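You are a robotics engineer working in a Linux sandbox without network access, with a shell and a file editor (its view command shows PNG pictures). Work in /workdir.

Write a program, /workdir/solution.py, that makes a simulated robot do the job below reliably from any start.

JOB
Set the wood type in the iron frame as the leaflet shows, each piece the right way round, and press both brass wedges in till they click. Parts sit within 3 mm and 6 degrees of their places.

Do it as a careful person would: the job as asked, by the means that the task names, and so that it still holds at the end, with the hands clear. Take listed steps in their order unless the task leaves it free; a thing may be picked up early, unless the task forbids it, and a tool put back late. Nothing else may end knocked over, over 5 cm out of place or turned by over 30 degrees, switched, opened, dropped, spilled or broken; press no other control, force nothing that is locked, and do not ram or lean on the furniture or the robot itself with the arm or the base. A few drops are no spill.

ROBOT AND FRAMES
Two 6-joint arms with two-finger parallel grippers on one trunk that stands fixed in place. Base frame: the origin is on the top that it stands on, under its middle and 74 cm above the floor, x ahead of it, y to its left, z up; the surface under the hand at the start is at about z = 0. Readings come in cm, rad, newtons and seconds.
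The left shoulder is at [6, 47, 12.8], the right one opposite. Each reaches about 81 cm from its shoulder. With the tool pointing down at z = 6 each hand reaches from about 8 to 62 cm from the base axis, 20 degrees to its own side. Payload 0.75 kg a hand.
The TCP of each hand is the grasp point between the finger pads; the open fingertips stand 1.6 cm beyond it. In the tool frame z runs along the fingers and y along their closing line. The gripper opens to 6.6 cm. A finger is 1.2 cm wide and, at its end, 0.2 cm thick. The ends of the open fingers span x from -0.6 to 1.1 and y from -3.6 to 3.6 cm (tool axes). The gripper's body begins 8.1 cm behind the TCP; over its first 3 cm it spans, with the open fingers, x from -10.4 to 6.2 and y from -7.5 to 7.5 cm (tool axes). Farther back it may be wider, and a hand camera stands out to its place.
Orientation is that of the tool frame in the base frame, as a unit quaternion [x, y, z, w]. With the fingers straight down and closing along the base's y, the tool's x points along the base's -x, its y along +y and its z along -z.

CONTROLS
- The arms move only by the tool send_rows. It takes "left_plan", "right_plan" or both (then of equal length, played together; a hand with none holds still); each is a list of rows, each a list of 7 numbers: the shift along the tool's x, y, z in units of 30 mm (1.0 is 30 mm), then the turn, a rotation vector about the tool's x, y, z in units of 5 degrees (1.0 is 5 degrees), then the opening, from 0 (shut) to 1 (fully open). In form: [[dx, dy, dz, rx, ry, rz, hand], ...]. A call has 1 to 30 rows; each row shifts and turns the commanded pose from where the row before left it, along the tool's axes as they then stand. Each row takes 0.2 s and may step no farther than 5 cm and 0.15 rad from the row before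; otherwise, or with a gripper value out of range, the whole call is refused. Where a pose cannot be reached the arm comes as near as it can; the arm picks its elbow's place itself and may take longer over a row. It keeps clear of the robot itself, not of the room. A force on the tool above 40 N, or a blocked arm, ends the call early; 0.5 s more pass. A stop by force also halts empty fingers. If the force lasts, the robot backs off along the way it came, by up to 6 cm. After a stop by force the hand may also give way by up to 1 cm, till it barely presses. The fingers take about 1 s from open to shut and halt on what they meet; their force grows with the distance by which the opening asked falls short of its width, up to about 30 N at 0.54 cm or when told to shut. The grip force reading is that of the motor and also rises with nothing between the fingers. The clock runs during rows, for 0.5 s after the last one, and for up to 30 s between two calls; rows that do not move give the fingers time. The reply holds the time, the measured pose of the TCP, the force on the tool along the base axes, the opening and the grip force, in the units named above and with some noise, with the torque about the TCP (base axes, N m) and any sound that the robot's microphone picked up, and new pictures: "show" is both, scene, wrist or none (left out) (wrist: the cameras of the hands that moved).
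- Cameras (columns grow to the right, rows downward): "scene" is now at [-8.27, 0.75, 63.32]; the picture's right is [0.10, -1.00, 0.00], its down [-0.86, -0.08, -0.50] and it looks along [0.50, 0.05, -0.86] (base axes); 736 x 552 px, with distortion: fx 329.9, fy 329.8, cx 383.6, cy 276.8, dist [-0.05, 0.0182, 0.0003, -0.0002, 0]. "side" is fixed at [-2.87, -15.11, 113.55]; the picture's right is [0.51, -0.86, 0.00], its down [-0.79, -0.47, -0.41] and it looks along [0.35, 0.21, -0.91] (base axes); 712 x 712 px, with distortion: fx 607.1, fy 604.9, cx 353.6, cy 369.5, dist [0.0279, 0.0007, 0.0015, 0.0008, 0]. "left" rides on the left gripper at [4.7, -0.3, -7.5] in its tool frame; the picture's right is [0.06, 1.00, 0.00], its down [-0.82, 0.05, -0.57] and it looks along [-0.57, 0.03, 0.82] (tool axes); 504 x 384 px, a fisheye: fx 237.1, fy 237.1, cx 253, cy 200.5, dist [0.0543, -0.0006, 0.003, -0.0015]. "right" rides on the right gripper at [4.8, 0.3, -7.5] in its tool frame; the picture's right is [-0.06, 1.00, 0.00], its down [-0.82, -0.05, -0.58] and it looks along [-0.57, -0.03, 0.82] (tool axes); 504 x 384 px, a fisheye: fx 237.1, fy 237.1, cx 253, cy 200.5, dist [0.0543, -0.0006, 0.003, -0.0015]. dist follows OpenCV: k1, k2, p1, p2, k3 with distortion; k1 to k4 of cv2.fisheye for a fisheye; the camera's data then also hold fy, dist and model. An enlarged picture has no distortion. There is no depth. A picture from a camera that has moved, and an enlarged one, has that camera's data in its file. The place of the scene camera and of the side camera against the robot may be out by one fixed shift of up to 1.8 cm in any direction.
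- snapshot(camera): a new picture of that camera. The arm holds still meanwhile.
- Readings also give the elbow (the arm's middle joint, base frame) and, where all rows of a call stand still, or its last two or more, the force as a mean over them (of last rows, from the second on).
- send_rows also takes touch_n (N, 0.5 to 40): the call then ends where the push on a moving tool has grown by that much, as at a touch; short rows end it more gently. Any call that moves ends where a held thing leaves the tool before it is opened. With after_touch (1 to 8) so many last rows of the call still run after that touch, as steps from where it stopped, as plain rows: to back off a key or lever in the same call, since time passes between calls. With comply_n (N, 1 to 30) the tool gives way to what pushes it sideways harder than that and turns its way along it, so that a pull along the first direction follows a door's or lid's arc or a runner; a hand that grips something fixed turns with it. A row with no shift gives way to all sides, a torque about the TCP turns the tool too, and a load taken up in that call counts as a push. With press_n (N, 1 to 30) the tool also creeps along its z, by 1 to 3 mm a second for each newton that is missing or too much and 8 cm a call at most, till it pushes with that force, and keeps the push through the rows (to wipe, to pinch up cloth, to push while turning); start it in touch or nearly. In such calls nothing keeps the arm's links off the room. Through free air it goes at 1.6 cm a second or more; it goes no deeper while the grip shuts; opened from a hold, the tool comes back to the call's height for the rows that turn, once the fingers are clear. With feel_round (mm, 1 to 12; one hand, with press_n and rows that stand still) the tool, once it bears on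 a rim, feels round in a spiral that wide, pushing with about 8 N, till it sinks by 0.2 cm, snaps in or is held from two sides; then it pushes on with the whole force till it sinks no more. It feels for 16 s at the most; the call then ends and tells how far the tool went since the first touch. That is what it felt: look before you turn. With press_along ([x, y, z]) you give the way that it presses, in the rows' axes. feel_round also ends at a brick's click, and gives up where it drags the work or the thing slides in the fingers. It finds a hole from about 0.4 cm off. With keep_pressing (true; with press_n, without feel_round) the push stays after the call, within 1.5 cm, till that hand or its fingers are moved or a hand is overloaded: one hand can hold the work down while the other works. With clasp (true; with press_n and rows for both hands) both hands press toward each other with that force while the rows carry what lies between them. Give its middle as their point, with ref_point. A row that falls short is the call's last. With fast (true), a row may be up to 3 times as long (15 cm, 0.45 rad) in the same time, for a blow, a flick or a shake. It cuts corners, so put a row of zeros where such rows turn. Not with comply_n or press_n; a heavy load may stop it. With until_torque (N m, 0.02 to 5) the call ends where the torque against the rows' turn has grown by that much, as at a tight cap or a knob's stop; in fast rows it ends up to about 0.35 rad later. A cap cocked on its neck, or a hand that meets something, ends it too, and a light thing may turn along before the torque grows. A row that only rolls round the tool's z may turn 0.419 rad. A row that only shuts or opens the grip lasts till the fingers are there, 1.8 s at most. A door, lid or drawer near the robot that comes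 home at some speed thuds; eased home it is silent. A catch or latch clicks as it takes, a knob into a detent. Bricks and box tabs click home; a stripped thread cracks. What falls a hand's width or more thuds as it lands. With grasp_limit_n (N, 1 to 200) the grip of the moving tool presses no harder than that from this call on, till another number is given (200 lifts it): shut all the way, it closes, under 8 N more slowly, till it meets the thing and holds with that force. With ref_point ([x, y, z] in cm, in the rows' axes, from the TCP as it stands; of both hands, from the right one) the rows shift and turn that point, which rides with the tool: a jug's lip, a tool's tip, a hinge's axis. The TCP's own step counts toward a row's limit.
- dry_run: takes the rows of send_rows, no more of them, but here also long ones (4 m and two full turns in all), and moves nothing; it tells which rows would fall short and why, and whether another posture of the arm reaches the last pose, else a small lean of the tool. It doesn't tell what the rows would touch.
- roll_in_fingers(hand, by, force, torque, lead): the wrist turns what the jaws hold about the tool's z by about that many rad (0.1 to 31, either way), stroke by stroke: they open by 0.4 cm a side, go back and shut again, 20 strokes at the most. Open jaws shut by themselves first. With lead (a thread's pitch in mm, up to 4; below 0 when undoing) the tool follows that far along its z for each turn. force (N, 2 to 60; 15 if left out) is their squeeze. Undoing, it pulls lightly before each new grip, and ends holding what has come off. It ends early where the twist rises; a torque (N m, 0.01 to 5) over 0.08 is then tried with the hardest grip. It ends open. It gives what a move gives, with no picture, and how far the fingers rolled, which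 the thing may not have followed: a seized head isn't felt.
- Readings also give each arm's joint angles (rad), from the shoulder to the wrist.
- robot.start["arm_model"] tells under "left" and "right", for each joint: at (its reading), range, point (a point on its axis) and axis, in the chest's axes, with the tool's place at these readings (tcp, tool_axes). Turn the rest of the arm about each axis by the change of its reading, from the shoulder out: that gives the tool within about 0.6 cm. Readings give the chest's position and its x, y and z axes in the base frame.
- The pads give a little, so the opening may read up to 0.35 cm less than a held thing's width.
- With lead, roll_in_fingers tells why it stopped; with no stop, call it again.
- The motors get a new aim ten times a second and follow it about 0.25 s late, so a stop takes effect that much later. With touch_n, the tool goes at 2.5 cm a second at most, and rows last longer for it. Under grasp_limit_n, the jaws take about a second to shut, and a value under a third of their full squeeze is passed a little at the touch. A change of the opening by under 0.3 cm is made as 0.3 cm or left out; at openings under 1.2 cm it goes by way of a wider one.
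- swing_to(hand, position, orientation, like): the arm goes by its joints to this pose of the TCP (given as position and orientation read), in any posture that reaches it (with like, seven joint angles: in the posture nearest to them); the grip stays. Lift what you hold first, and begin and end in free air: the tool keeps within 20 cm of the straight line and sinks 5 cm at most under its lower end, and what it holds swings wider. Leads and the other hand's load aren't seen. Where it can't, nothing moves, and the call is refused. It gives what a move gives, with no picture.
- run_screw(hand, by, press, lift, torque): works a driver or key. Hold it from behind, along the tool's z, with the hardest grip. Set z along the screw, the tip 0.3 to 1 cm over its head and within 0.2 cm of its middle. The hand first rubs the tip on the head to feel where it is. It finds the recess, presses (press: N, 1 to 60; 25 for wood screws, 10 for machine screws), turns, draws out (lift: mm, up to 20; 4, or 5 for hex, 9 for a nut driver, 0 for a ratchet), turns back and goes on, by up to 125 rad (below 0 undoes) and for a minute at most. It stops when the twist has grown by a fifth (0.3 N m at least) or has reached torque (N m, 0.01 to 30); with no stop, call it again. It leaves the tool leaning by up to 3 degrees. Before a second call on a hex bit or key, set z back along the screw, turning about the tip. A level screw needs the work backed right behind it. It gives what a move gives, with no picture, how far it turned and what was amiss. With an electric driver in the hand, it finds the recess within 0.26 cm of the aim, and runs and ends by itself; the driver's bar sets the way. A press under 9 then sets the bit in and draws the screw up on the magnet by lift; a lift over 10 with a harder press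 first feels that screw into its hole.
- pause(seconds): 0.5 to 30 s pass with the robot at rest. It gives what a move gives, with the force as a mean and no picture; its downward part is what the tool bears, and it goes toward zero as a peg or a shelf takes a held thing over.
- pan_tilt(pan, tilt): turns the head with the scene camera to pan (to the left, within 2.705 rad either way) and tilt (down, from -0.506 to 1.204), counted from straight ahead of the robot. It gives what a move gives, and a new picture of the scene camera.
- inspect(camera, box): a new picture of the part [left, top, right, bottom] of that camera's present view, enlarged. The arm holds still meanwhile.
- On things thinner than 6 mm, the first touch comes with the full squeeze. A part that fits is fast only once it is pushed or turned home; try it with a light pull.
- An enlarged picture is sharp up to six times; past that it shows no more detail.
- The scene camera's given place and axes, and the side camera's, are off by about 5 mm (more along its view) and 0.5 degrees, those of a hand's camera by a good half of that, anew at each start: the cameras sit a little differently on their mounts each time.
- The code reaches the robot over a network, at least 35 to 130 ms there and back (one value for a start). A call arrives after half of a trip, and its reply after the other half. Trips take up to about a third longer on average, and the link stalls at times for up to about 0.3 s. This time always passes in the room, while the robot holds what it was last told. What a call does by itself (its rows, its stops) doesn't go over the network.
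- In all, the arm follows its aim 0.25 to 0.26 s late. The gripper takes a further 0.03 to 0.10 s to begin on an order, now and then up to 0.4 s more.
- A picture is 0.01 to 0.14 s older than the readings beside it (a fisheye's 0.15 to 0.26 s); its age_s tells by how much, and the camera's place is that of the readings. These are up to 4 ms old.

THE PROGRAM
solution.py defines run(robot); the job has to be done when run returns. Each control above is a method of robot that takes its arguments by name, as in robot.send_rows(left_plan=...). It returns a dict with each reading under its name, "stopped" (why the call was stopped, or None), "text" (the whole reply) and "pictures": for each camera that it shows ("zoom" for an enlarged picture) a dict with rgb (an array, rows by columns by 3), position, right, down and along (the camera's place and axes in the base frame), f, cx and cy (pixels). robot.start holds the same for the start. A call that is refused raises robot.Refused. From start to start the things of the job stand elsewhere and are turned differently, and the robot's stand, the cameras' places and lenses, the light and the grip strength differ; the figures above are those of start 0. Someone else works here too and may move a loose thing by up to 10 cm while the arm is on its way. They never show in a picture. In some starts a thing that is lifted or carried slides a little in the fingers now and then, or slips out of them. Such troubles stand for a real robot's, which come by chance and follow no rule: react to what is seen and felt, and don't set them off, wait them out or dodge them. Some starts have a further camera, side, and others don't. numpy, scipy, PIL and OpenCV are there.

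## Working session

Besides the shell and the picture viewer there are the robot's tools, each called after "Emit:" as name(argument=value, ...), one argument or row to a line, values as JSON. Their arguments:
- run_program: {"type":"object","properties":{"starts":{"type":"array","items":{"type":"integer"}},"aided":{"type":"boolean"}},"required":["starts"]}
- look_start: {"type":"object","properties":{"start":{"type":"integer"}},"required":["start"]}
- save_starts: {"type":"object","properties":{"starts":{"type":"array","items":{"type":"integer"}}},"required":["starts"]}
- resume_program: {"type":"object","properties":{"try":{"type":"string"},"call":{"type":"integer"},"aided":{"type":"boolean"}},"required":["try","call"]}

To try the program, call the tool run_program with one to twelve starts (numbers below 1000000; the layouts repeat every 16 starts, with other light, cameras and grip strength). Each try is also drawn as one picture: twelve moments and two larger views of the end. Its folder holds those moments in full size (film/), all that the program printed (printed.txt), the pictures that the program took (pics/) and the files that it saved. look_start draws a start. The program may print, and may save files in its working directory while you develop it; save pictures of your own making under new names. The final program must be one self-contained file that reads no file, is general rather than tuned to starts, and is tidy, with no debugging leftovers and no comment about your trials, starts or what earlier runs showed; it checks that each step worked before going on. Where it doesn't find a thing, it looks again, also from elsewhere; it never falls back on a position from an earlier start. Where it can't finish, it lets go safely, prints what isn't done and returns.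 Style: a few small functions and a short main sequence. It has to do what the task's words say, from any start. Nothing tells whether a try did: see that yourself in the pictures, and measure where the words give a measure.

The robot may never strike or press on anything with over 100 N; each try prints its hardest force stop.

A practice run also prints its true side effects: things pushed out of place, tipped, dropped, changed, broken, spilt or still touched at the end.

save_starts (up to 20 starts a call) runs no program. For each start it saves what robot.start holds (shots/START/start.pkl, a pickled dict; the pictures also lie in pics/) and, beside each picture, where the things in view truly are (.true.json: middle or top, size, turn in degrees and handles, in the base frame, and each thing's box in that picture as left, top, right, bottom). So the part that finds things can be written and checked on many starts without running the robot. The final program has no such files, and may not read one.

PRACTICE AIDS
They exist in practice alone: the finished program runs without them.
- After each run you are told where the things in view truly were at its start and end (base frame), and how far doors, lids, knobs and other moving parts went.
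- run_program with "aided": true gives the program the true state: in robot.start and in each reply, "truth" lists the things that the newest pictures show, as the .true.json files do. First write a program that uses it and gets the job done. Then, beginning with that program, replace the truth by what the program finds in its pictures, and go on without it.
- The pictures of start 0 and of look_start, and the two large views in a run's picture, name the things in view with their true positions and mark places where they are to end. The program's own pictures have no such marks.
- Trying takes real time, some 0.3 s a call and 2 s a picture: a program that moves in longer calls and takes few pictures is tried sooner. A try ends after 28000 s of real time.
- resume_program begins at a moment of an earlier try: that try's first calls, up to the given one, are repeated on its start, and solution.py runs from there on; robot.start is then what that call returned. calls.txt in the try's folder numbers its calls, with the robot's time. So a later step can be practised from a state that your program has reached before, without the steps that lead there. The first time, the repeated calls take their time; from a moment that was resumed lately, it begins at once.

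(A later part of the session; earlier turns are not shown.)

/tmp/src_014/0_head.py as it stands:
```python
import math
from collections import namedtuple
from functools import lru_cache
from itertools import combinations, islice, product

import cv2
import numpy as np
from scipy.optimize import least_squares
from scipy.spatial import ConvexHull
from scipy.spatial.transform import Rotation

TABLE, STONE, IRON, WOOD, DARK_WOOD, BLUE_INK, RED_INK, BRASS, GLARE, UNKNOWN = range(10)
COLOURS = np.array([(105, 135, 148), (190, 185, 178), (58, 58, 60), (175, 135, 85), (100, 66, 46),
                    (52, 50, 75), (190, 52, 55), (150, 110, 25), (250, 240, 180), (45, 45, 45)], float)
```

Emit:
run_program(
  starts=[9,10,14],
  aided=true,
)

```text
start 9: the program ran to its end; ended at 604 s after 327 calls; force stops 0; side effects: none; picture: runs/018_start9/film.png
truly, at the start (base frame, cm): star type block middle [46.3, 6.0, 1.2], turned 133.0 degrees; letter s type block middle [23.8, 6.8, 1.2], turned -91.0 degrees; letter k type block middle [47.2, 15.9, 1.2], turned -57.0 degrees; letter n type block middle [16.4, 31.7, 1.2], turned -45.0 degrees; letter a type block middle [33.6, 7.5, 1.2], turned -10.0 degrees; letter h type block middle [17.5, 0.9, 1.2], turned -30.0 degrees; letter t type block middle [21.7, 22.7, 1.2], turned -76.0 degrees; heart type block middle [33.8, 29.0, 1.2], turned 129.0 degrees; diamond border strip middle [39.5, -42.8, 1.2], turned -95.0 degrees; spacing stick middle [30.5, -63.3, 0.7], turned -2.0 degrees; spacing stick middle [18.4, -33.5, 0.7], turned -29.0 degrees; long brass wedge middle [46.0, -37.6, 0.9], turned 108.0 degrees; short brass wedge middle [44.8, -54.0, 0.9], turned -54.0 degrees; type layout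 card middle [65.7, 7.7, 10.7], turned -96.0 degrees; leaflet middle [61.2, -35.6, 13.3], turned -95.0 degrees
truly, at the end (base frame, cm): star type block middle [46.3, 6.0, 1.2], turned 133.0 degrees; letter s type block middle [19.8, -22.1, 1.2], turned 90.0 degrees; letter k type block middle [47.2, 15.9, 1.2], turned -57.0 degrees; letter n type block middle [16.4, 31.7, 1.2], turned -45.0 degrees; letter a type block middle [33.6, 7.5, 1.2], turned -10.0 degrees; letter h type block middle [17.5, 0.9, 1.2], turned -30.0 degrees; letter t type block middle [21.7, 22.7, 1.2], turned -76.0 degrees; heart type block middle [29.9, 17.2, 2.1], turned 0.0 degrees; diamond border strip middle [39.7, -15.0, 3.2], turned -90.0 degrees; spacing stick middle [30.5, -63.3, 0.7], turned -2.0 degrees; spacing stick middle [36.4, -21.6, 3.7], turned -89.0 degrees; long brass wedge middle [46.0, -37.6, 0.9], turned 108.0 degrees; short brass wedge middle [44.8, -54.0, 0.9], turned -54.0 degrees; leaflet middle [61.2, -35.6, 13.3], turned -95.0 degrees
"solution.py", line 1650, in set_piece
    save_state(bench)  #D
    ~~~~~~~~~~^^^^^^^
  File "solution.py", line 1783, in save_state
    _saved[_state['n']+_offset]=pickle.dumps({k:v for k,v in st.items() if k!='start'}); _saved['start']=st['start']
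                                ~~~~~~~~~~~~^^^^^^^^^^^^^^^^^^^^^^^^^^^^^^^^^^^^^^^^^^^
_pickle.PicklingError: Can't pickle <class '<run_path>.Move'>: import of module '<run_path>' failed
Looking again, because Can't pickle <class '<run_path>.Move'>: import of module '<run_path>' failed.
Traceback (most recent call last):
  File "solution.py", line 1734, in run
    set_type(bench)
    ~~~~~~~~^^^^^^^
  File "solution.py", line 1700, in set_type
    set_piece(bench, strip)
    ~~~~~~~~~^^^^^^^^^^^^^^
  File "solution.py", line 1650, in set_piece
    save_state(bench)  #D
    ~~~~~~~~~~^^^^^^^
  File "solution.py", line 1783, in save_state
    _saved[_state['n']+_offset]=pickle.dumps({k:v for k,v in st.items() if k!='start'}); _saved['start']=st['start']
                                ~~~~~~~~~~~~^^^^^^^^^^^^^^^^^^^^^^^^^^^^^^^^^^^^^^^^^^^
_pickle.PicklingError: Can't pickle <class '<run_path>.Move'>: import of module '<run_path>' failed
Looking again, because Can't pickle <class '<run_path>.Move'>: import of module '<run_path>' failed.
Traceback (most recent call last):
  File "solution.py", line 1734, in run
    set_type(bench)
    ~~~~~~~~^^^^^^^
  File "solution.py", line 1700, in set_type
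    set_piece(bench, strip)
    ~~~~~~~~~^^^^^^^^^^^^^^
  File "solution.py", line 1650, in set_piece
    save_state(bench)  #D
    ~~~~~~~~~~^^^^^^^
  File "solution.py", line 1783, in save_state
    _saved[_state['n']+_offset]=pickle.dumps({k:v for k,v in st.items() if k!='start'}); _saved['start']=st['start']
                                ~~~~~~~~~~~~^^^^^^^^^^^^^^^^^^^^^^^^^^^^^^^^^^^^^^^^^^^
_pickle.PicklingError: Can't pickle <class '<run_path>.Move'>: import of module '<run_path>' failed
Not done: the far stick is not in its place.
Not done: the near stick is not in its place.
Not done: the star block is not in its place.
Not done: the S block is not in its place.
Not done: the K block is not in its place.
Not done: the N block is not in its place.
Not done: the A block is not in its place.
Not done: the H block is not in its place.
Not done: the T block is not in its place.
Not done: the heart block is not in its place.
Not done: the long wedge is not in its place.
Not done: the short wedge is not in its place.

start 10: the program ran to its end; ended at 755 s after 360 calls; force stops 0; side effects: none; picture: runs/018_start10/film.png
truly, at the start (base frame, cm): star type block middle [40.7, 50.3, 1.2], turned -178.0 degrees; letter s type block middle [25.0, 36.6, 1.2], turned -73.0 degrees; letter k type block middle [46.2, 25.1, 1.2], turned -132.0 degrees; letter n type block middle [30.8, 55.0, 1.2], turned -113.0 degrees; letter a type block middle [12.0, 32.2, 1.2], turned 89.0 degrees; letter h type block middle [14.0, 8.0, 1.2], turned 54.0 degrees; letter t type block middle [27.4, 28.4, 1.2], turned -122.0 degrees; heart type block middle [41.6, 36.5, 1.2], turned 33.0 degrees; diamond border strip middle [27.5, -13.1, 1.2],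 turned -6.0 degrees; spacing stick middle [38.9, -21.7, 0.7], turned 171.0 degrees; spacing stick middle [26.3, -30.3, 0.7], turned 11.0 degrees; long brass wedge middle [28.2, -38.9, 0.9], turned -132.0 degrees; short brass wedge middle [46.4, -38.0, 0.9], turned 108.0 degrees; type layout card middle [65.6, 30.0, 10.7], turned -93.0 degrees; leaflet middle [64.0, -14.2, 13.3], turned -93.0 degrees
truly, at the end (base frame, cm): 
py", line 1700, in set_type
    set_piece(bench, strip)
    ~~~~~~~~~^^^^^^^^^^^^^^
  File "solution.py", line 1650, in set_piece
    save_state(bench)  #D
    ~~~~~~~~~~^^^^^^^
  File "solution.py", line 1783, in save_state
    _saved[_state['n']+_offset]=pickle.dumps({k:v for k,v in st.items() if k!='start'}); _saved['start']=st['start']
                                ~~~~~~~~~~~~^^^^^^^^^^^^^^^^^^^^^^^^^^^^^^^^^^^^^^^^^^^
_pickle.PicklingError: Can't pickle <class '<run_path>.Move'>: import of module '<run_path>' failed
Looking again, because Can't pickle <class '<run_path>.Move'>: import of module '<run_path>' failed.
Traceback (most recent call last):
  File "solution.py", line 1734, in run
    set_type(bench)
    ~~~~~~~~^^^^^^^
  File "solution.py", line 1700, in set_type
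    set_piece(bench, strip)
    ~~~~~~~~~^^^^^^^^^^^^^^
  File "solution.py", line 1650, in set_piece
    save_state(bench)  #D
    ~~~~~~~~~~^^^^^^^
  File "solution.py", line 1783, in save_state
    _saved[_state['n']+_offset]=pickle.dumps({k:v for k,v in st.items() if k!='start'}); _saved['start']=st['start']
                                ~~~~~~~~~~~~^^^^^^^^^^^^^^^^^^^^^^^^^^^^^^^^^^^^^^^^^^^
_pickle.PicklingError: Can't pickle <class '<run_path>.Move'>: import of module '<run_path>' failed
Looking again, because Can't pickle <class '<run_path>.Move'>: import of module '<run_path>' failed.
Traceback (most recent call last):
  File "solution.py", line 1734, in run
    set_type(bench)
    ~~~~~~~~^^^^^^^
  File "solution.py", line 1700, in set_type
    set_piece(bench, strip)
    ~~~~~~~~~^^^^^^^^^^^^^^
  File "solution.py", line 1650, in set_piece
    save_state(bench)  #D
    ~~~~~~~~~~^^^^^^^
  File "solution.py", line 1783, in save_state
    _saved[_state['n']+_offset]=pickle.dumps({k:v for k,v in st.items() if k!='start'}); _saved['start']=st['start']
                                ~~~~~~~~~~~~^^^^^^^^^^^^^^^^^^^^^^^^^^^^^^^^^^^^^^^^^^^
_pickle.PicklingError: Can't pickle <class '<run_path>.Move'>: import of module '<run_path>' failed
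Not done: the star block is not in its place.
Not done: the S block is not in its place.
Not done: the K block is not in its place.
Not done: the N block is not in its place.
Not done: the A block is not in its place.
Not done: the H block is not in its place.
Not done: the T block is not in its place.
Not done: the heart block is not in its place.
Not done: the long wedge is not in its place.
Not done: the short wedge is not in its place.

start 14: the program ran to its end; ended at 536 s after 276 calls; force stops 0; side effects: none; picture: runs/018_start14/film.png
truly, at the start (base frame, cm): star type block middle [31.7, 10.8, 1.2], turned -139.0 degrees; letter s type block middle [26.5, 19.4, 1.2], turned -134.0 degrees; letter k type block middle [15.6, 0.5, 1.2], turned 17.0 degrees; letter n type block middle [36.5, 21.1, 1.2], turned 164.0 degrees; letter a type block middle [32.6, 35.6, 1.2], turned 47.0 degrees; letter h type block middle [45.5, -0.5, 1.2], turned 149.0 degrees; letter t type block middle [19.7, 28.8, 1.2], turned 151.0 degrees; heart type block middle [15.6, 35.7, 1.2], turned -132.0 degrees; diamond border strip middle [13.3, -26.1, 1.2], turned 3.0 degrees; spacing stick middle [28.5, -34.0, 0.7], turned 2.0 degrees; spacing stick middle [38.4, -54.8, 0.7], turned 104.0 degrees; long brass wedge middle [19.3, -41.9, 0.9], turned 119.0 degrees; short brass wedge middle [29.7, -52.2, 0.9], turned 15.0 degrees; leaflet middle [56.6, -28.7, 13.3], turned -89.0 degrees; type layout card middle [60.5, 13.3, 10.7], turned -87.0 degrees
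truly, at the end (base frame, cm): star type block middle [31.7, 10.8, 1.2], turned -139.0 degrees; letter s type block middle [26.5, 19.4, 1.2], turned -134.0 degrees; letter k type block middle [15.6, 0.5, 1.2], turned 17.0 degrees; letter n type block middle [27.9, 43.0, 1.4], turned -91.0 degrees; letter a type block middle [32.6, 35.6, 1.2], turned 47.0 degrees; letter h type block middle [45.5, -0.5, 1.2], turned 149.0 degrees; letter t type block middle [37.8, 26.9, 2.1], turned 179.0 degrees; heart type block middle [15.6, 35.7, 1.2], turned -132.0 degrees; diamond border strip middle [34.7, -10.0, 3.2], turned -89.0 degrees; spacing stick middle [28.5, -34.0, 0.7], turned 2.0 degrees; spacing stick middle [34.0, -48.7, 0.7], turned 103.0 degrees; long brass wedge middle [19.3, -41.9, 0.9], turned 119.0 degrees; short brass wedge middle [29.7, -52.2, 0.9], turned 15.0 degrees; leaflet middle [56.6, -28.7, 13.3], turned -89.0 degrees
"solution.py", line 1650, in set_piece
    save_state(bench)  #D
    ~~~~~~~~~~^^^^^^^
  File "solution.py", line 1783, in save_state
    _saved[_state['n']+_offset]=pickle.dumps({k:v for k,v in st.items() if k!='start'}); _saved['start']=st['start']
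                                ~~~~~~~~~~~~^^^^^^^^^^^^^^^^^^^^^^^^^^^^^^^^^^^^^^^^^^^
_pickle.PicklingError: Can't pickle <class '<run_path>.Move'>: import of module '<run_path>' failed
Looking again, because Can't pickle <class '<run_path>.Move'>: import of module '<run_path>' failed.
Traceback (most recent call last):
  File "solution.py", line 1734, in run
    set_type(bench)
    ~~~~~~~~^^^^^^^
  File "solution.py", line 1700, in set_type
    set_piece(bench, strip)
    ~~~~~~~~~^^^^^^^^^^^^^^
  File "solution.py", line 1650, in set_piece
    save_state(bench)  #D
    ~~~~~~~~~~^^^^^^^
  File "solution.py", line 1783, in save_state
    _saved[_state['n']+_offset]=pickle.dumps({k:v for k,v in st.items() if k!='start'}); _saved['start']=st['start']
                                ~~~~~~~~~~~~^^^^^^^^^^^^^^^^^^^^^^^^^^^^^^^^^^^^^^^^^^^
_pickle.PicklingError: Can't pickle <class '<run_path>.Move'>: import of module '<run_path>' failed
Looking again, because Can't pickle <class '<run_path>.Move'>: import of module '<run_path>' failed.
Traceback (most recent call last):
  File "solution.py", line 1734, in run
    set_type(bench)
    ~~~~~~~~^^^^^^^
  File "solution.py", line 1700, in set_type
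    set_piece(bench, strip)
    ~~~~~~~~~^^^^^^^^^^^^^^
  File "solution.py", line 1650, in set_piece
    save_state(bench)  #D
    ~~~~~~~~~~^^^^^^^
  File "solution.py", line 1783, in save_state
    _saved[_state['n']+_offset]=pickle.dumps({k:v for k,v in st.items() if k!='start'}); _saved['start']=st['start']
                                ~~~~~~~~~~~~^^^^^^^^^^^^^^^^^^^^^^^^^^^^^^^^^^^^^^^^^^^
_pickle.PicklingError: Can't pickle <class '<run_path>.Move'>: import of module '<run_path>' failed
Not done: the far stick is not in its place.
Not done: the near stick is not in its place.
Not done: the star block is not in its place.
Not done: the S block is not in its place.
Not done: the K block is not in its place.
Not done: the N block is not in its place.
Not done: the A block is not in its place.
Not done: the H block is not in its place.
Not done: the T block is not in its place.
Not done: the heart block is not in its place.
Not done: the long wedge is not in its place.
Not done: the short wedge is not in its place.
```

```bash
cd /workdir && ls && cat dev/tail_base.py && cat dev/tail_p3.py && cat dev/build.py && wc -l src/*.py && ls runs | tail -20
```

```text
dev
pics
runs
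shots
solution.py
src
start0
import pickle, traceback, time
_state={'t':0,'n':0,'truth':None}
def _fmt(a):
    if isinstance(a,np.ndarray): return np.array2string(a,precision=2,suppress_small=True,max_line_width=200,separator=' ').replace('\n','')
    if isinstance(a,(float,np.floating)): return '%.2f'%a
    return str(a)
_out=open('trace.txt','w')
def trace(*a): print('[%d %.0f]'%(_state['n'],_state['t']),*map(_fmt,a),file=_out,flush=True)
class Log:
    def __init__(s,robot):
        s.r=robot; s.log=[]; s.start=robot.start; s.Refused=robot.Refused; s.add('start',{},robot.start)
    def add(s,name,kw,r):
        d={k:v for k,v in r.items() if k!='pictures'}
        d['pictures']={c:{k:v for k,v in p.items() if k!='rgb'} for c,p in r.get('pictures',{}).items()}
        s.log.append((name,kw,d)); _state['t']=r.get('t',_state['t']); _state['n']=len(s.log)-1
        if r.get('truth'): _state['truth']=r['truth']
        for k in r:
            if 'sound' in k and r[k]: trace('SOUND',r[k])
    def __getattr__(s,name):
        def f(**kw):
            r=getattr(s.r,name)(**kw); s.add(name,kw,r); return r
        return f
def truth(bench,arm,piece):
    if 'truth' not in arm.robot.start: return
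    r={'truth':_state['truth']}; key=piece.name.replace(' block',' type').replace('far ','').replace('near ','').replace('diamond ','').replace(' wedge',' brass').lower()
    at=(arm.pose@arm.hold if arm.held is piece else piece.pose)[:3,3]
    ts=sorted((t for t in r['truth'] if (' '+key) in ' '+t['name']),key=lambda t:np.linalg.norm(t['centre']-at))
    if ts: trace('   TRUE',ts[0]['name'],ts[0]['centre'],ts[0]['yaw'],'tilt',ts[0]['tilt'],'true-believed',bench.frame[:3,:3].T@(ts[0]['centre']-at))
import os
RESUME='/workdir/dev/resume.txt'
_resume=pickle.load(open(open(RESUME).read().strip(),'rb')) if os.path.exists(RESUME) else None
_saved={}
def save_state(bench):
    names=[p.name for p in bench.pieces]
    st=dict(bench={k:v for k,v in vars(bench).items() if k not in('robot','pieces','arms')},
        pieces=[{k:v for k,v in vars(p).items() if k not in('shape','cover','in_hand')} for p in bench.pieces],
        arms=[{k:(v.name if k=='held' and v else v) for k,v in vars(a).items() if k!='robot'} for a in bench.arms],
        start={k:v for k,v in bench.robot.start.items() if k!='truth'})
    st['start']['pictures']={c:dict(p,rgb=np.zeros_like(p['rgb'][:,:,:3]) if 0 else p['rgb']) for c,p in st['start']['pictures'].items() if c in('left','right')}
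    _saved[_state['n']+_offset]=pickle.dumps({k:v for k,v in st.items() if k!='start'}); _saved['start']=st['start']
_offset=0
if _resume:
    _n=int(open('/workdir/dev/resume_call.txt').read()); _offset=_n
    _st=pickle.loads(_resume[_n]); _init=Bench.__init__; _ready=get_ready
    def _restore(s,robot):
        now=robot.start; robot.start=_resume['start']; _init(s,robot); vars(s).update(_st['bench'])
        for p,d in zip(s.pieces,_st['pieces']): vars(p).update({k:v for k,v in d.items() if k not in('goal','seat','hull','size')})
        for a,d in zip(s.arms,_st['arms']):
            vars(a).update(d); a.held=next((p for p in s.pieces if p.name==d['held']),None)
        if 'truth' in now: robot.start=dict(robot.start,truth=now['truth'])
    Bench.__init__=_restore
    def get_ready(bench):
        global get_ready
        get_ready=_ready
_main=globals().get('run')
_keep={}
def keep(name,*a): _keep.setdefault(name,[]).append((_state['n'],)+a)
def run(robot):
    L=Log(robot); t0=time.process_time()
    try: _main(L)
    except Exception: traceback.print_exc(file=__import__('sys').stdout)
    finally:
        pickle.dump(_saved,open('states.pkl','wb')); pickle.dump(L.log,open('log.pkl','wb')); pickle.dump(_keep,open("keep.pkl","wb")); trace('cpu',time.process_time()-t0)
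# topple some pieces on purpose, then do the job
def roll_over(bench,piece,rest):
    obstacles=bench.obstacles(but=piece); holds=[]
    for arm,grip in product(bench.arms,loose_grips(piece)):
        o=opening_for(bench,arm,piece.pose@grip,grip_width(piece,grip),obstacles)
        if o: holds.append((strain(arm,piece.pose@grip),arm,grip,o))
    holds.sort(key=lambda h:h[0])
    spots=list(islice(free_poses(bench,piece,rest,obstacles),900)); _rng.shuffle(spots)
    for T in spots:
        for c,arm,grip,o in holds:
            if room_for(bench,arm,T@grip,grip_width(piece,grip)+1.0,obstacles):
                trace('ROLL',piece.name,T[:3,3],T[2,:3]); pick(bench,piece,Move(c,arm,grip,o,T,False)); put_down(bench,arm,T); return
    print('cannot roll',piece.name)
import random
_job=_main
def _main(robot):
    global _rng,Bench
    _rng=random.Random(int(robot.start['left_position'][0]*100)); B=Bench; bench=B(robot); get_ready(bench); P=bench.pieces
    blocks=_rng.sample(P[3:11],3)
    plan=[(P[0],_rng.choice(ON_SIDE)),(blocks[0],_rng.choice(ON_FLANK)),(blocks[1],_rng.choice(ON_SIDE)),(blocks[2],_rng.choice(ON_FLANK)),(blocks[2],UPSIDE_DOWN),(_rng.choice(P[11:]),_rng.choice([UPSIDE_DOWN,UPRIGHT]))]
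    for piece,rest in plan:
        try: roll_over(bench,piece,rest); print('rolled',piece.name,rest[2].round())
        except Trouble as t: print('roll failed',piece.name,t); get_ready(bench)
    clear_hands(bench); trace('ROLLED'); Bench=lambda r:bench
    _job(robot)
import sys,glob,re
tail=sys.argv[1] if len(sys.argv)>1 else 'dev'
parts=[open(f).read().rstrip()+'\n' for f in sorted(glob.glob('/workdir/src/*.py'))]
s='\n\n'.join(parts)
if tail=='final':
    s=''.join(l for l in s.splitlines(True) if not l.rstrip().endswith('#D'))
else:
    s+='\n\n'+open('/workdir/dev/tail_base.py').read()
    if tail!='dev': s+='\n\n'+open(f'/workdir/dev/tail_{tail}.py').read()
open('/workdir/solution.py','w').write(s)
compile(s,'solution.py','exec'); print('built',len(s.splitlines()),'lines')
import os
if os.path.exists('/workdir/dev/resume.txt'): os.remove('/workdir/dev/resume.txt')
if len(sys.argv)>3:
    open('/workdir/dev/resume.txt','w').write(f'/workdir/runs/{sys.argv[2]}/states.pkl'); open('/workdir/dev/resume_call.txt','w').write(sys.argv[3])
   14 src/0_head.py
  117 src/a_geometry.py
  173 src/b_vision.py
  138 src/c_things.py
  206 src/d_arm.py
  179 src/e_finding.py
  206 src/f_bench.py
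  194 src/g_planning.py
  498 src/h_actions.py
 1725 total
014_start1
015_start0
015_start2
015_start3
015_start4
016_start5
016_start6
016_start7
016_start8
017_start10
017_start11
017_start12
017_start13
017_start14
017_start15
017_start17
017_start9
018_start10
018_start14
018_start9
```

```bash
cd /workdir && cat src/0_head.py src/a_geometry.py src/b_vision.py src/c_things.py
```

```text
import math
from collections import Counter, namedtuple
from functools import cached_property, lru_cache, partial
from itertools import combinations, islice, product

import cv2
import numpy as np
from scipy.optimize import least_squares
from scipy.spatial import ConvexHull
from scipy.spatial.transform import Rotation

TABLE, STONE, IRON, WOOD, DARK_WOOD, BLUE_INK, RED_INK, BRASS, GLARE, UNKNOWN = range(10)
COLOURS = np.array([(105, 135, 148), (190, 185, 178), (58, 58, 60), (175, 135, 85), (100, 66, 46),
                    (52, 50, 75), (190, 52, 55), (150, 110, 25), (250, 240, 180), (45, 45, 45)], float)
# ---------------------------------------------------------------- poses and solids

def rot(axis, angle):
    c, s = math.cos(angle), math.sin(angle)
    if axis == 'x':
        return np.array([[1, 0, 0], [0, c, -s], [0, s, c]])
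    if axis == 'y':
        return np.array([[c, 0, s], [0, 1, 0], [-s, 0, c]])
    return np.array([[c, -s, 0], [s, c, 0], [0, 0, 1]])


def pose(position=(0, 0, 0), turn=np.eye(3)):
    T = np.eye(4)
    T[:3, :3], T[:3, 3] = turn, position
    return T


def flat(x, y, z, yaw=0.0):
    return pose((x, y, z), rot('z', yaw))


def raised(T, height):
    return pose((0, 0, height)) @ T


def inv(T):
    return pose(-T[:3, :3].T @ T[:3, 3], T[:3, :3].T)


def apply(T, points):
    return np.asarray(points, float) @ T[:3, :3].T + T[:3, 3]


def twist(v):
    """The pose of a shift (cm) and a rotation vector (rad), or those of many."""
    T = np.tile(np.eye(4), (*v.shape[:-1], 1, 1))
    T[..., :3, 3], T[..., :3, :3] = v[..., :3], Rotation.from_rotvec(v[..., 3:]).as_matrix()
    return T


def untwist(T):
    return np.r_[T[:3, 3], Rotation.from_matrix(T[:3, :3]).as_rotvec()]


def yaw_of(T):
    return np.arctan2(T[1, 0], T[0, 0])


def wrap(angle, period=2 * np.pi):
    return (angle + period / 2) % period - period / 2


def unit(v):
    return v / np.maximum(np.linalg.norm(v, axis=-1, keepdims=True), 1e-9)


class Solid:
    """A convex solid of one material: its corners, face planes and edges."""

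    def __init__(self, corners, material):
        self.corners, self.material = np.array(corners, float), material
        planes = np.unique(ConvexHull(self.corners).equations.round(6), axis=0)
        self.normals, self.offsets = planes[:, :3], planes[:, 3]
        on = np.abs(self.corners @ self.normals.T + self.offsets) < 1e-4
        self.edges = [(self.corners[i], self.corners[j]) for i, j in combinations(range(len(on)), 2)
                      if (on[i] & on[j]).sum() >= 2]

    def hit(self, origin, rays):
        """How far each ray goes till it enters (inf if it misses), and through which face."""
        speed = rays @ self.normals.T
        t = -(self.normals @ origin + self.offsets) / np.where(np.abs(speed) < 1e-12, 1e-12, speed)
        entries = np.where(speed < 0, t, -np.inf)
        enter, leave = entries.max(1), np.where(speed >= 0, t, np.inf).min(1)
        return np.where((enter < leave) & (enter > 0), enter, np.inf), entries.argmax(1)


def prism(outline, z0, z1, material):
    return Solid([(x, y, z) for z in (z0, z1) for x, y in outline], material)


def oblong(x0, x1, y0, y1):
    return [(x0, y0), (x1, y0), (x1, y1), (x0, y1)]


def box(x0, x1, y0, y1, z0, z1, material):
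    return prism(oblong(x0, x1, y0, y1), z0, z1, material)


class Shape:
    """A rigid thing made of convex solids, with points spread along their edges."""

    def __init__(self, solids, spacing=0.25):
        self.solids = solids
        self.corners = np.vstack([s.corners for s in solids])
        points, tangents = [], []
        for a, b in (edge for s in solids for edge in s.edges):
            n = int(round(np.linalg.norm(b - a) / spacing))
            points += [a + (b - a) * (i + 0.5) / n for i in range(n)]
            tangents += [unit(b - a)] * n
        self.points, self.tangents = np.array(points), np.array(tangents)
        self.middle = (self.corners.min(0) + self.corners.max(0)) / 2
        self.radius = np.linalg.norm(self.corners - self.middle, axis=1).max()


def cast(bodies, rays):
    """For unit rays from the origin: depth, material and face normal of the first (shape, pose) hit."""
    depth, material, normal = np.full(len(rays), np.inf), np.full(len(rays), TABLE), np.zeros((len(rays), 3))
    for shape, T in bodies:
        middle = apply(T, shape.middle)
        near = np.flatnonzero(middle @ middle - (rays @ middle) ** 2 <= shape.radius ** 2)
        origin, local = inv(T)[:3, 3], rays[near] @ T[:3, :3]
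        for solid in shape.solids if len(near) else ():
            t, face = solid.hit(origin, local)
            first = t < depth[near]
            k = near[first]
            depth[k], material[k], normal[k] = t[first], solid.material, solid.normals[face[first]] @ T[:3, :3].T
    return depth, material, normal
# ---------------------------------------------------------------- pictures and edge fits

FISHEYE_RIM = 1.15


def tone(rgb):
    """Colours on a scale on which a colour cast or a shadow only adds a constant."""
    return np.log(np.asarray(rgb, np.float32) + 12)


class View:
    """A picture with its lens; `pose` is the camera's place as the robot reports it."""

    def __init__(self, picture):
        self.rgb = picture['rgb']
        self.tones = cv2.GaussianBlur(tone(self.rgb), (0, 0), 0.7)
        axes = np.column_stack([picture['right'], picture['down'], picture['along']])
        self.pose = pose(picture['position'], Rotation.from_matrix(axes).as_matrix())
        self.focal = np.array([picture['f'], picture.get('fy', picture['f'])])
        self.centre = np.array([picture['cx'], picture['cy']])
        self.fisheye = picture.get('model') == 'fisheye'
        self.dist = np.array(picture.get('dist', np.zeros(5)), float)
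        self.size, self.fingers = np.array(self.rgb.shape[1::-1]), []

    def project(self, points):
        """Pixels of points given in the camera's axes."""
        xy, z, k = points[..., :2], points[..., 2:], self.dist
        if self.fisheye:
            a = np.minimum(np.arctan2(np.linalg.norm(xy, axis=-1, keepdims=True), z), 1.7)
            xy = unit(xy) * a * np.polyval([k[3], k[2], k[1], k[0], 1], a * a)
        else:
            xy = xy / np.maximum(z, 1e-3)
            r2 = (xy * xy).sum(-1, keepdims=True)
            p = np.array([k[3], k[2]])
            xy = xy * (np.polyval([k[4], k[1], k[0], 1], np.minimum(r2, 4)) + 2 * (xy @ p)[..., None]) + r2 * p
        return xy * self.focal + self.centre

    def rays(self, pixels):
        """Unit rays, in the camera's axes, through pixels."""
        K = np.array([[self.focal[0], 0, self.centre[0]], [0, self.focal[1], self.centre[1]], [0, 0, 1]])
        undistort = cv2.fisheye.undistortPoints if self.fisheye else cv2.undistortPoints
        xy = undistort(np.array(pixels, float).reshape(-1, 1, 2), K, self.dist).reshape(-1, 2)
        return unit(np.c_[xy, np.ones(len(xy))])

    def shows(self, pixels, margin=3):
        inside = ((pixels > margin) & (pixels < self.size - 1 - margin)).all(-1)
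        if self.fisheye:
            inside &= np.linalg.norm((pixels - self.centre) / self.focal, axis=-1) < FISHEYE_RIM
        return inside

    @cached_property
    def clear(self):
        """A picture, a quarter of the view's size, of where the fingers leave the view free."""
        pixels = np.stack(np.meshgrid(*(np.arange(0, size, 4) for size in self.size)), -1)
        free = np.isinf(cast(self.fingers, self.rays(pixels))[0]).reshape(pixels.shape[:2])
        return (free & self.shows(pixels)).astype(np.float32)

    def box_round(self, points, smallest):
        """A part of the picture, of its own proportions, that holds points given in the camera's axes."""
        pixels = self.project(points)
        half = self.size * np.clip((np.ptp(pixels, axis=0) / self.size).max(), smallest, 1) / 2
        middle = np.clip((pixels.min(0) + pixels.max(0)) / 2, half, self.size - half)
        return [int(edge) for edge in np.r_[middle - half, middle + half]]

    def sample(self, pixels, image=None):
        """The tones at a 2-d array of pixels."""
        pixels = np.clip(pixels, -1e4, 1e4).astype(np.float32)
        return cv2.remap(self.tones if image is None else image, pixels[..., 0], pixels[..., 1],
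                         cv2.INTER_LINEAR, borderMode=cv2.BORDER_REPLICATE)


class Edges:
    """The edge points of a shape at pose T (camera axes) that a view should show, with the colour step at each."""

    def __init__(self, view, shape, T, others=(), gap=1.0, creases=False):
        bodies = [(shape, T), *others]
        points = apply(T, shape.points)
        pixels = view.project(points)
        along = view.project(points + 0.01 * shape.tangents @ T[:3, :3].T) - pixels
        keep = np.flatnonzero(view.shows(pixels) & (points[:, 2] > 0.5))
        distance = np.linalg.norm(points[keep], axis=1)
        keep = keep[cast(bodies, unit(points[keep]))[0] > distance - 0.02]
        rays = unit(points[keep])
        across = unit(np.cross(rays, shape.tangents[keep] @ T[:3, :3].T)) * gap / view.focal[0]
        normals = unit(along[keep] @ np.array([[0, 1], [-1, 0]]))
        normals *= np.sign(((view.project(rays + across) - pixels[keep]) * normals).sum(1))[:, None]
        (depth0, before, face0), (depth1, after, face1) = (cast(bodies, unit(rays + k * across)) for k in (-1, 1))
        crease = (before == after) & ((face0 * face1).sum(1) < 0.97) & (before != TABLE) & creases
        good = ((before != after) | crease) & (before != UNKNOWN) & (after != UNKNOWN)
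        step = tone(COLOURS)[after] - tone(COLOURS)[before]
        step = np.where(crease[:, None], 1.0, step - 0.5 * step.mean(1, keepdims=True))
        self.view, self.points, self.pixels = view, shape.points[keep[good]], pixels[keep[good]]
        self.normals, self.steps, self.creases = normals[good], unit(step[good]), crease[good]
        self.outward = (np.where(depth0 < depth1, 1.0, -1.0) * ~crease)[good]

    def slopes(self, reach, pixels=None):
        """The slope of the expected colour step at each whole pixel along each point's normal."""
        pixels = self.pixels if pixels is None else pixels
        line = pixels[:, None] + np.arange(-reach - 1, reach + 2)[:, None] * self.normals[:, None]
        side = (self.normals @ np.array([[0, 1], [-1, 0]]))[:, None]
        tones = sum(self.view.sample(line + k * side) for k in (-1.2, 0, 1.2)) / 3
        slope = np.einsum('nkc,nc->nk', tones[:, 2:] - tones[:, :-2], self.steps) / 2
        return np.where(self.creases[:, None], np.abs(slope), slope)

    def find(self, reach):
        """The offset of the likeliest edge within reach of each point, and how much to trust it."""
        slope = self.slopes(reach + 4)
        soft = np.maximum(slope[:, :-6] + slope[:, 6:], 0) / 2  # a shadow's edge slopes as much beside its middle
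        slope = slope[:, 3:-3]
        left, mid, right = slope[:, :-2], slope[:, 1:-1], slope[:, 2:]
        offsets = np.arange(-reach, reach + 1)
        merit = np.where((mid >= left) & (mid > right), mid - soft[:, 1:-1], 0) / (1 + (offsets / reach) ** 2)
        n, k = np.arange(len(merit)), merit.argmax(1)
        bend = np.minimum(left[n, k] - 2 * mid[n, k] + right[n, k], -1e-9)
        fraction = np.clip(0.5 * (left[n, k] - right[n, k]) / bend, -0.5, 0.5)
        return offsets[k] + fraction, np.clip((merit[n, k] - 0.012) / 0.04, 0, 1)

    def scores(self, poses, blur):
        """For each pose of the shape, how well the blurred picture slopes across its edges where nothing hides them."""
        if not len(self.points):
            return np.zeros(len(poses))
        image = cv2.GaussianBlur(self.view.tones, (0, 0), blur)
        pick = slice(None, None, 1 + len(self.points) // 200)
        pixels = self.view.project(np.einsum('kij,nj->kni', poses[:, :3, :3], self.points[pick]) + poses[:, None, :3, 3])
        half = self.normals[pick] * blur
        step = self.view.sample(pixels + half, image) - self.view.sample(pixels - half, image)
        step = np.clip(np.einsum('knc,nc->kn', step, self.steps[pick]), -0.1, 0.35)
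        return (step * self.view.sample(pixels / 4, self.view.clear)).mean(1)


class Fit:
    """A shape's pose in the camera's axes, refined from T on its edges.

    `spread` is how far the pose may be off T (cm and rad, in the shape's axes); `share` is the part of the
    edge points that were found where the pose puts them, and `merit` counts the creases as well.
    Shadows and glare make a thing look a little larger or smaller, so that is a seventh unknown."""

    def __init__(self, view, shape, T, spread, others=(), reaches=(10, 6, 4, 2, 2)):
        prior, start = np.diag(1 / np.r_[spread, 0.7] ** 2), T
        self.share, self.count, self.merit, self.information = 0.0, 0, 0.0, np.zeros((6, 6))
        for reach in reaches:
            edges = Edges(view, shape, T, others, creases=reach <= 4)
            if len(edges.points) < 12:
                self.share, self.count, self.merit = 0.0, 0, 0.0
                break
            offsets, trust = edges.find(reach)
            trust = trust * np.where(edges.creases, 0.4, 1.0)
            J = np.column_stack([((view.project(apply(T @ twist(d), edges.points)) - edges.pixels)
                                  * edges.normals).sum(1) for d in np.eye(6) * 1e-4]) / 1e-4
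            J, so_far, step = np.c_[J, edges.outward], np.r_[untwist(inv(start) @ T), 0], np.zeros(7)
            for scale in np.geomspace(reach, max(0.7, reach / 5), 8):
                weights = trust / (1 + ((J @ step - offsets) / scale) ** 2) ** 2
                weights *= 100 / max(100, weights.sum())
                information = J.T @ (J * weights[:, None])
                step = np.linalg.solve(information + prior, J.T @ (weights * offsets) - prior @ so_far)
            T, self.information = T @ twist(step[:6]), information[:6, :6]
            found = (np.abs(J @ step - offsets) < 1.0) & (trust > 0.2)
            self.count = int(found[~edges.creases].sum())
            self.share, self.merit = self.count / max(1, (~edges.creases).sum()), found.sum() / (len(found) + 30)
        self.pose = T


def search(view, shape, T, angle, spread, others=(), tries=4):
    """Fit a shape when the camera may point up to `angle` (rad) off, by drawing poses ever closer round the best."""
    edges, random, fits = Edges(view, shape, T, others), np.random.default_rng(0), []
    while len(fits) < tries and not (fits and fits[-1].share > 0.85):
        mean, scatter = np.zeros(6), np.diag([8 * angle] * 3 + [angle / 2] * 3) ** 2
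        for blur in np.geomspace(max(2.0, angle * view.focal[0] / (4 + 2 * len(fits))), 1.5, 7):
            steps = random.multivariate_normal(mean, scatter, 700)
            best = steps[np.argsort(-edges.scores(twist(steps) @ T, blur))[:35]]
            mean, scatter = best.mean(0), 1.4 * np.cov(best.T)
        fits.append(Fit(view, shape, twist(best[0]) @ T, spread, others, reaches=(10, 6, 4, 2, 2)))
    return max(fits, key=lambda fit: fit.share * min(fit.count, 100))
# ---------------------------------------------------------------- the frame, the pieces and the hand

# Frame axes: x to the right, y away from the robot, z up from the stone; the origin is the opening's middle.
HALF_X, HALF_Y, WALL, STONE_TOP, NOTCH = 10.77, 5.265, 1.4, 2.0, 1.03
NEAR_NOTCH, RIGHT_NOTCH = (-2.58, 2.58), (-1.95, 1.56)
BODY, TYPE_HEIGHT = 2.04, 2.3


def frame_shape():
    left, right, near, far = -HALF_X - 1.56, HALF_X + 2.2, -HALF_Y - 2.2, HALF_Y + 1.58
    notched_x, notched_y = HALF_X + NOTCH, -HALF_Y - NOTCH
    iron = [(left, right, HALF_Y, far), (left, -HALF_X, notched_y, HALF_Y), (left, right, near, notched_y),
            (notched_x, right, notched_y, HALF_Y), (-HALF_X, NEAR_NOTCH[0], notched_y, -HALF_Y),
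            (NEAR_NOTCH[1], HALF_X, notched_y, -HALF_Y), (HALF_X, notched_x, notched_y, RIGHT_NOTCH[0]),
            (HALF_X, notched_x, RIGHT_NOTCH[1], HALF_Y)]
    stone = box(left - 2.39, right + 1.72, near - 1.78, far + 1.78, -STONE_TOP, 0, STONE)
    return Shape([stone] + [box(*bar, 0, WALL, IRON) for bar in iron], 0.37)


def glyph_outlines():
    """The faces of the type as convex outlines, seen from above with their heads towards +y."""
    def mirrored(outline, sx, sy):
        return [(sx * x, sy * y) for x, y in outline]

    def polar(radius, degrees):
        return radius * np.sin(np.radians(degrees)), radius * np.cos(np.radians(degrees))

    outer = [(-1, .73), (-.8, 1.42), (-.47, 1.73), (0, 1.85), (.47, 1.73), (.82, 1.4), (1, .8), (.82, .22),
             (.57, -.06), (.13, -.27)]
    inner = [(-.5, .57), (-.33, 1.07), (-.19, 1.2), (0, 1.25), (.2, 1.19), (.35, 1.02), (.41, .78), (.3, .5),
             (.17, .41), (-.13, .27)]
    bow = [outer[i:i + 2] + inner[i:i + 2] for i in range(9)]
    leg = [(-.33, 1.85), (.27, 1.85), (-.82, -1.85), (-1.35, -1.85), (-1.35, -1.55)]
    lobe = [(0, .4), (.1, .57), (.32, .7), (.6, .7), (.85, .55), (.95, .25), (.8, -.1), (0, -.93)]
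    return {
        'star': [[(0, 0), polar(.53, a - 36), polar(1.16, a), polar(.53, a + 36)] for a in range(0, 360, 72)],
        'S': bow + [mirrored(part, -1, -1) for part in bow],
        'K': [oblong(.66, 1.25, -1.85, 1.85), [(-1.26, 1.85), (-.6, 1.85), (.66, .37), (.66, -.57), (-1.26, 1.75)],
              [(-.1, .33), (.32, -.19), (-.66, -1.85), (-1.26, -1.85), (-1.26, -1.72)]],
        'N': [oblong(-1.2, -.6, -1.85, 1.85), oblong(.6, 1.2, -1.85, 1.85),
              [(.6, 1.67), (.6, .48), (-.6, -1.67), (-.6, -.48)]],
        'A': [leg, mirrored(leg, -1, 1), oblong(-.7, .7, -1.17, -.58)],
        'H': [oblong(-1.15, -.56, -1.85, 1.85), oblong(.56, 1.15, -1.85, 1.85), oblong(-.6, .6, -.3, .3)],
        'T': [oblong(-1.05, 1.05, 1.26, 1.85), oblong(-.3, .3, -1.85, 1.3)],
        'heart': [lobe, mirrored(lobe, -1, 1)],
        'diamonds': [[(x - .76, 0), (x, .5), (x + .76, 0), (x, -.5)] for x in np.arange(-6, 7) * 1.605]}


class Piece:
    """A loose part, with axes that start at its middle.

    `goal` is its place in the frame, `seat` where the hand lets go of it there, and `pose` where it now is."""

    def __init__(self, name, kind, solids, x, y, yaw=0.0, symmetric=True, short_by=(0, 0, 0)):
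        self.name, self.kind, self.symmetric = name, kind, symmetric
        corners = np.vstack([solid.corners for solid in solids])
        self.size = np.ptp(corners, axis=0)
        self.shape = Shape([Solid(s.corners - (0, 0, self.size[2] / 2), s.material) for s in solids], 0.131)
        self.in_hand = self.shape
        if kind == 'wedge':  # its sides mirror what is round them, and only its top can be trusted
            x1, y1, z1 = self.size / 2
            self.in_hand = Shape([box(-x1, x1, -y1, y1, z1 - 0.01, z1, BRASS)], 0.131)
        self.long = self.size[0] > 10
        self.cover = Shape([Solid(list(product(*zip(-self.size / 2 - 0.1, self.size / 2 + 0.1))), UNKNOWN)], 1)
        self.hull = np.array(list(product(*(np.linspace(-a / 2, a / 2, 2 + int(a / 1.5)) for a in self.size))))
        self.goal = flat(x, y, self.size[2] / 2, yaw)
        self.seat = pose(short_by) @ self.goal
        self.pose, self.moves, self.failed = None, 0, []


def type_solids(width, length, outlines, ink):
    body = box(-width / 2, width / 2, -length / 2, length / 2, 0, BODY, WOOD)
    return [body] + [prism(outline, BODY, TYPE_HEIGHT, ink) for outline in outlines]


def wedge_solids(length):
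    section = [(side * y, z) for side in (-1, 1) for y, z in ((0.4, 0), (0.9, 0.92), (0.9, 2.2))]
    return [Solid([(x, y, z) for x in (-length / 2, length / 2) for y, z in section], BRASS)]


def leaflet_pieces():
    """All pieces, in the order and at the places that the leaflet gives."""
    glyphs, stick = glyph_outlines(), [box(-10.7, 10.7, -1.05, 1.05, 0, 1.4, DARK_WOOD)]
    pieces = [Piece('diamond strip', 'strip', type_solids(21.4, 1.25, glyphs['diamonds'], RED_INK), 0, 4.62),
              Piece('far stick', 'stick', stick, 0, 2.95, short_by=(0, -1.7, 0)),
              Piece('near stick', 'stick', stick, 0, -3.35, short_by=(0, -0.85, 0))]
    x = 0.02 - HALF_X
    for name, width in dict(star=2.5, S=2.3, K=2.8, N=2.72, A=3.02, H=2.62, T=2.4, heart=2.22).items():
        solids = type_solids(width, 4.2, glyphs[name], BLUE_INK if len(name) == 1 else RED_INK)
        pieces.append(Piece(name + ' block', 'block', solids, x + width / 2, -0.2,
                            symmetric=name in ('S', 'N', 'H'), short_by=(0, -0.42, 0.25)))
        x += width
    return pieces + [Piece('long wedge', 'wedge', wedge_solids(5.0), 0, -5.35, short_by=(0, 0, 0.6)),
                     Piece('short wedge', 'wedge', wedge_solids(3.4), 10.87, -0.2, np.pi / 2, short_by=(0, 0, 0.6))]


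# The hand's axes are the tool's, moved to the middle between the fingertips.
TIP = pose((0.5, 0, 1.6))
FULL_WIDTH = 6.6
FINGERTIP = [(-0.5, 0.5, 0, 0.16, 0), (-1.625, 1.07, 0.3, 1.52, -3)]
FINGER_COVER = [[(-0.62, 0.62, -0.1, 0.3, 0.05), (-3.6, 2.1, 0.65, 4.0, -8)],
                [(-1, 2.2, 0.85, 4.4, -5), (-3.6, 2.6, 0.65, 9, -8.5)]]
HAND_BOXES = [(-4.3, 3.3, -7.5, 7.5, -14.6, -9.7), (-11.2, -4.3, -3, 3, -16.5, -9.7),
              (3.3, 5.8, -1.4, 1.4, -11, -8.3), (-4, 3, -3.5, 3.5, -24.5, -14.6)]


def finger_pair(sections, width, material):
    """Two solids through sections (x from, x to, out from, out to, z), where `out` counts from the pad."""
    return [Solid([(x, side * (width / 2 + y), z) for x0, x1, y0, y1, z in sections for x, y in oblong(x0, x1, y0, y1)],
                  material) for side in (-1, 1)]


def fingertips(width):
    shape = Shape(finger_pair(FINGERTIP, width, IRON), 0.073)
    shown = shape.points[:, 2] > -2.7
    shape.points, shape.tangents = shape.points[shown], shape.tangents[shown]
    return shape


@lru_cache(maxsize=None)
def finger_cover(width):
    """All that the fingers may hide from the hand's camera."""
    return Shape([solid for sections in FINGER_COVER for solid in finger_pair(sections, width, UNKNOWN)], 5)


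@lru_cache(maxsize=None)
def hand_points(width):
    """Points on the fingers and, second, on the rest of the hand, for checking clearances."""
    low, high = np.array(FINGERTIP)
    sections = [low + (high - low) * t for t in (0, 0.15, 0.3, 0.5, 0.75, 1, 1.5, 2, 2.6)]
    fingers = [(x, side * (width / 2 + y), z) for x0, x1, y0, y1, z in sections
               for x in np.linspace(x0, x1, 3) for y in (y0, y1) for side in (-1, 1)]
    body = [point for x0, x1, y0, y1, z0, z1 in HAND_BOXES
            for point in product(*(np.linspace(a, b, 2 + int((b - a) / 4)) for a, b in ((x0, x1), (y0, y1), (z0, z1))))]
    return np.array(fingers), np.array(body)


FRAME = frame_shape()
```

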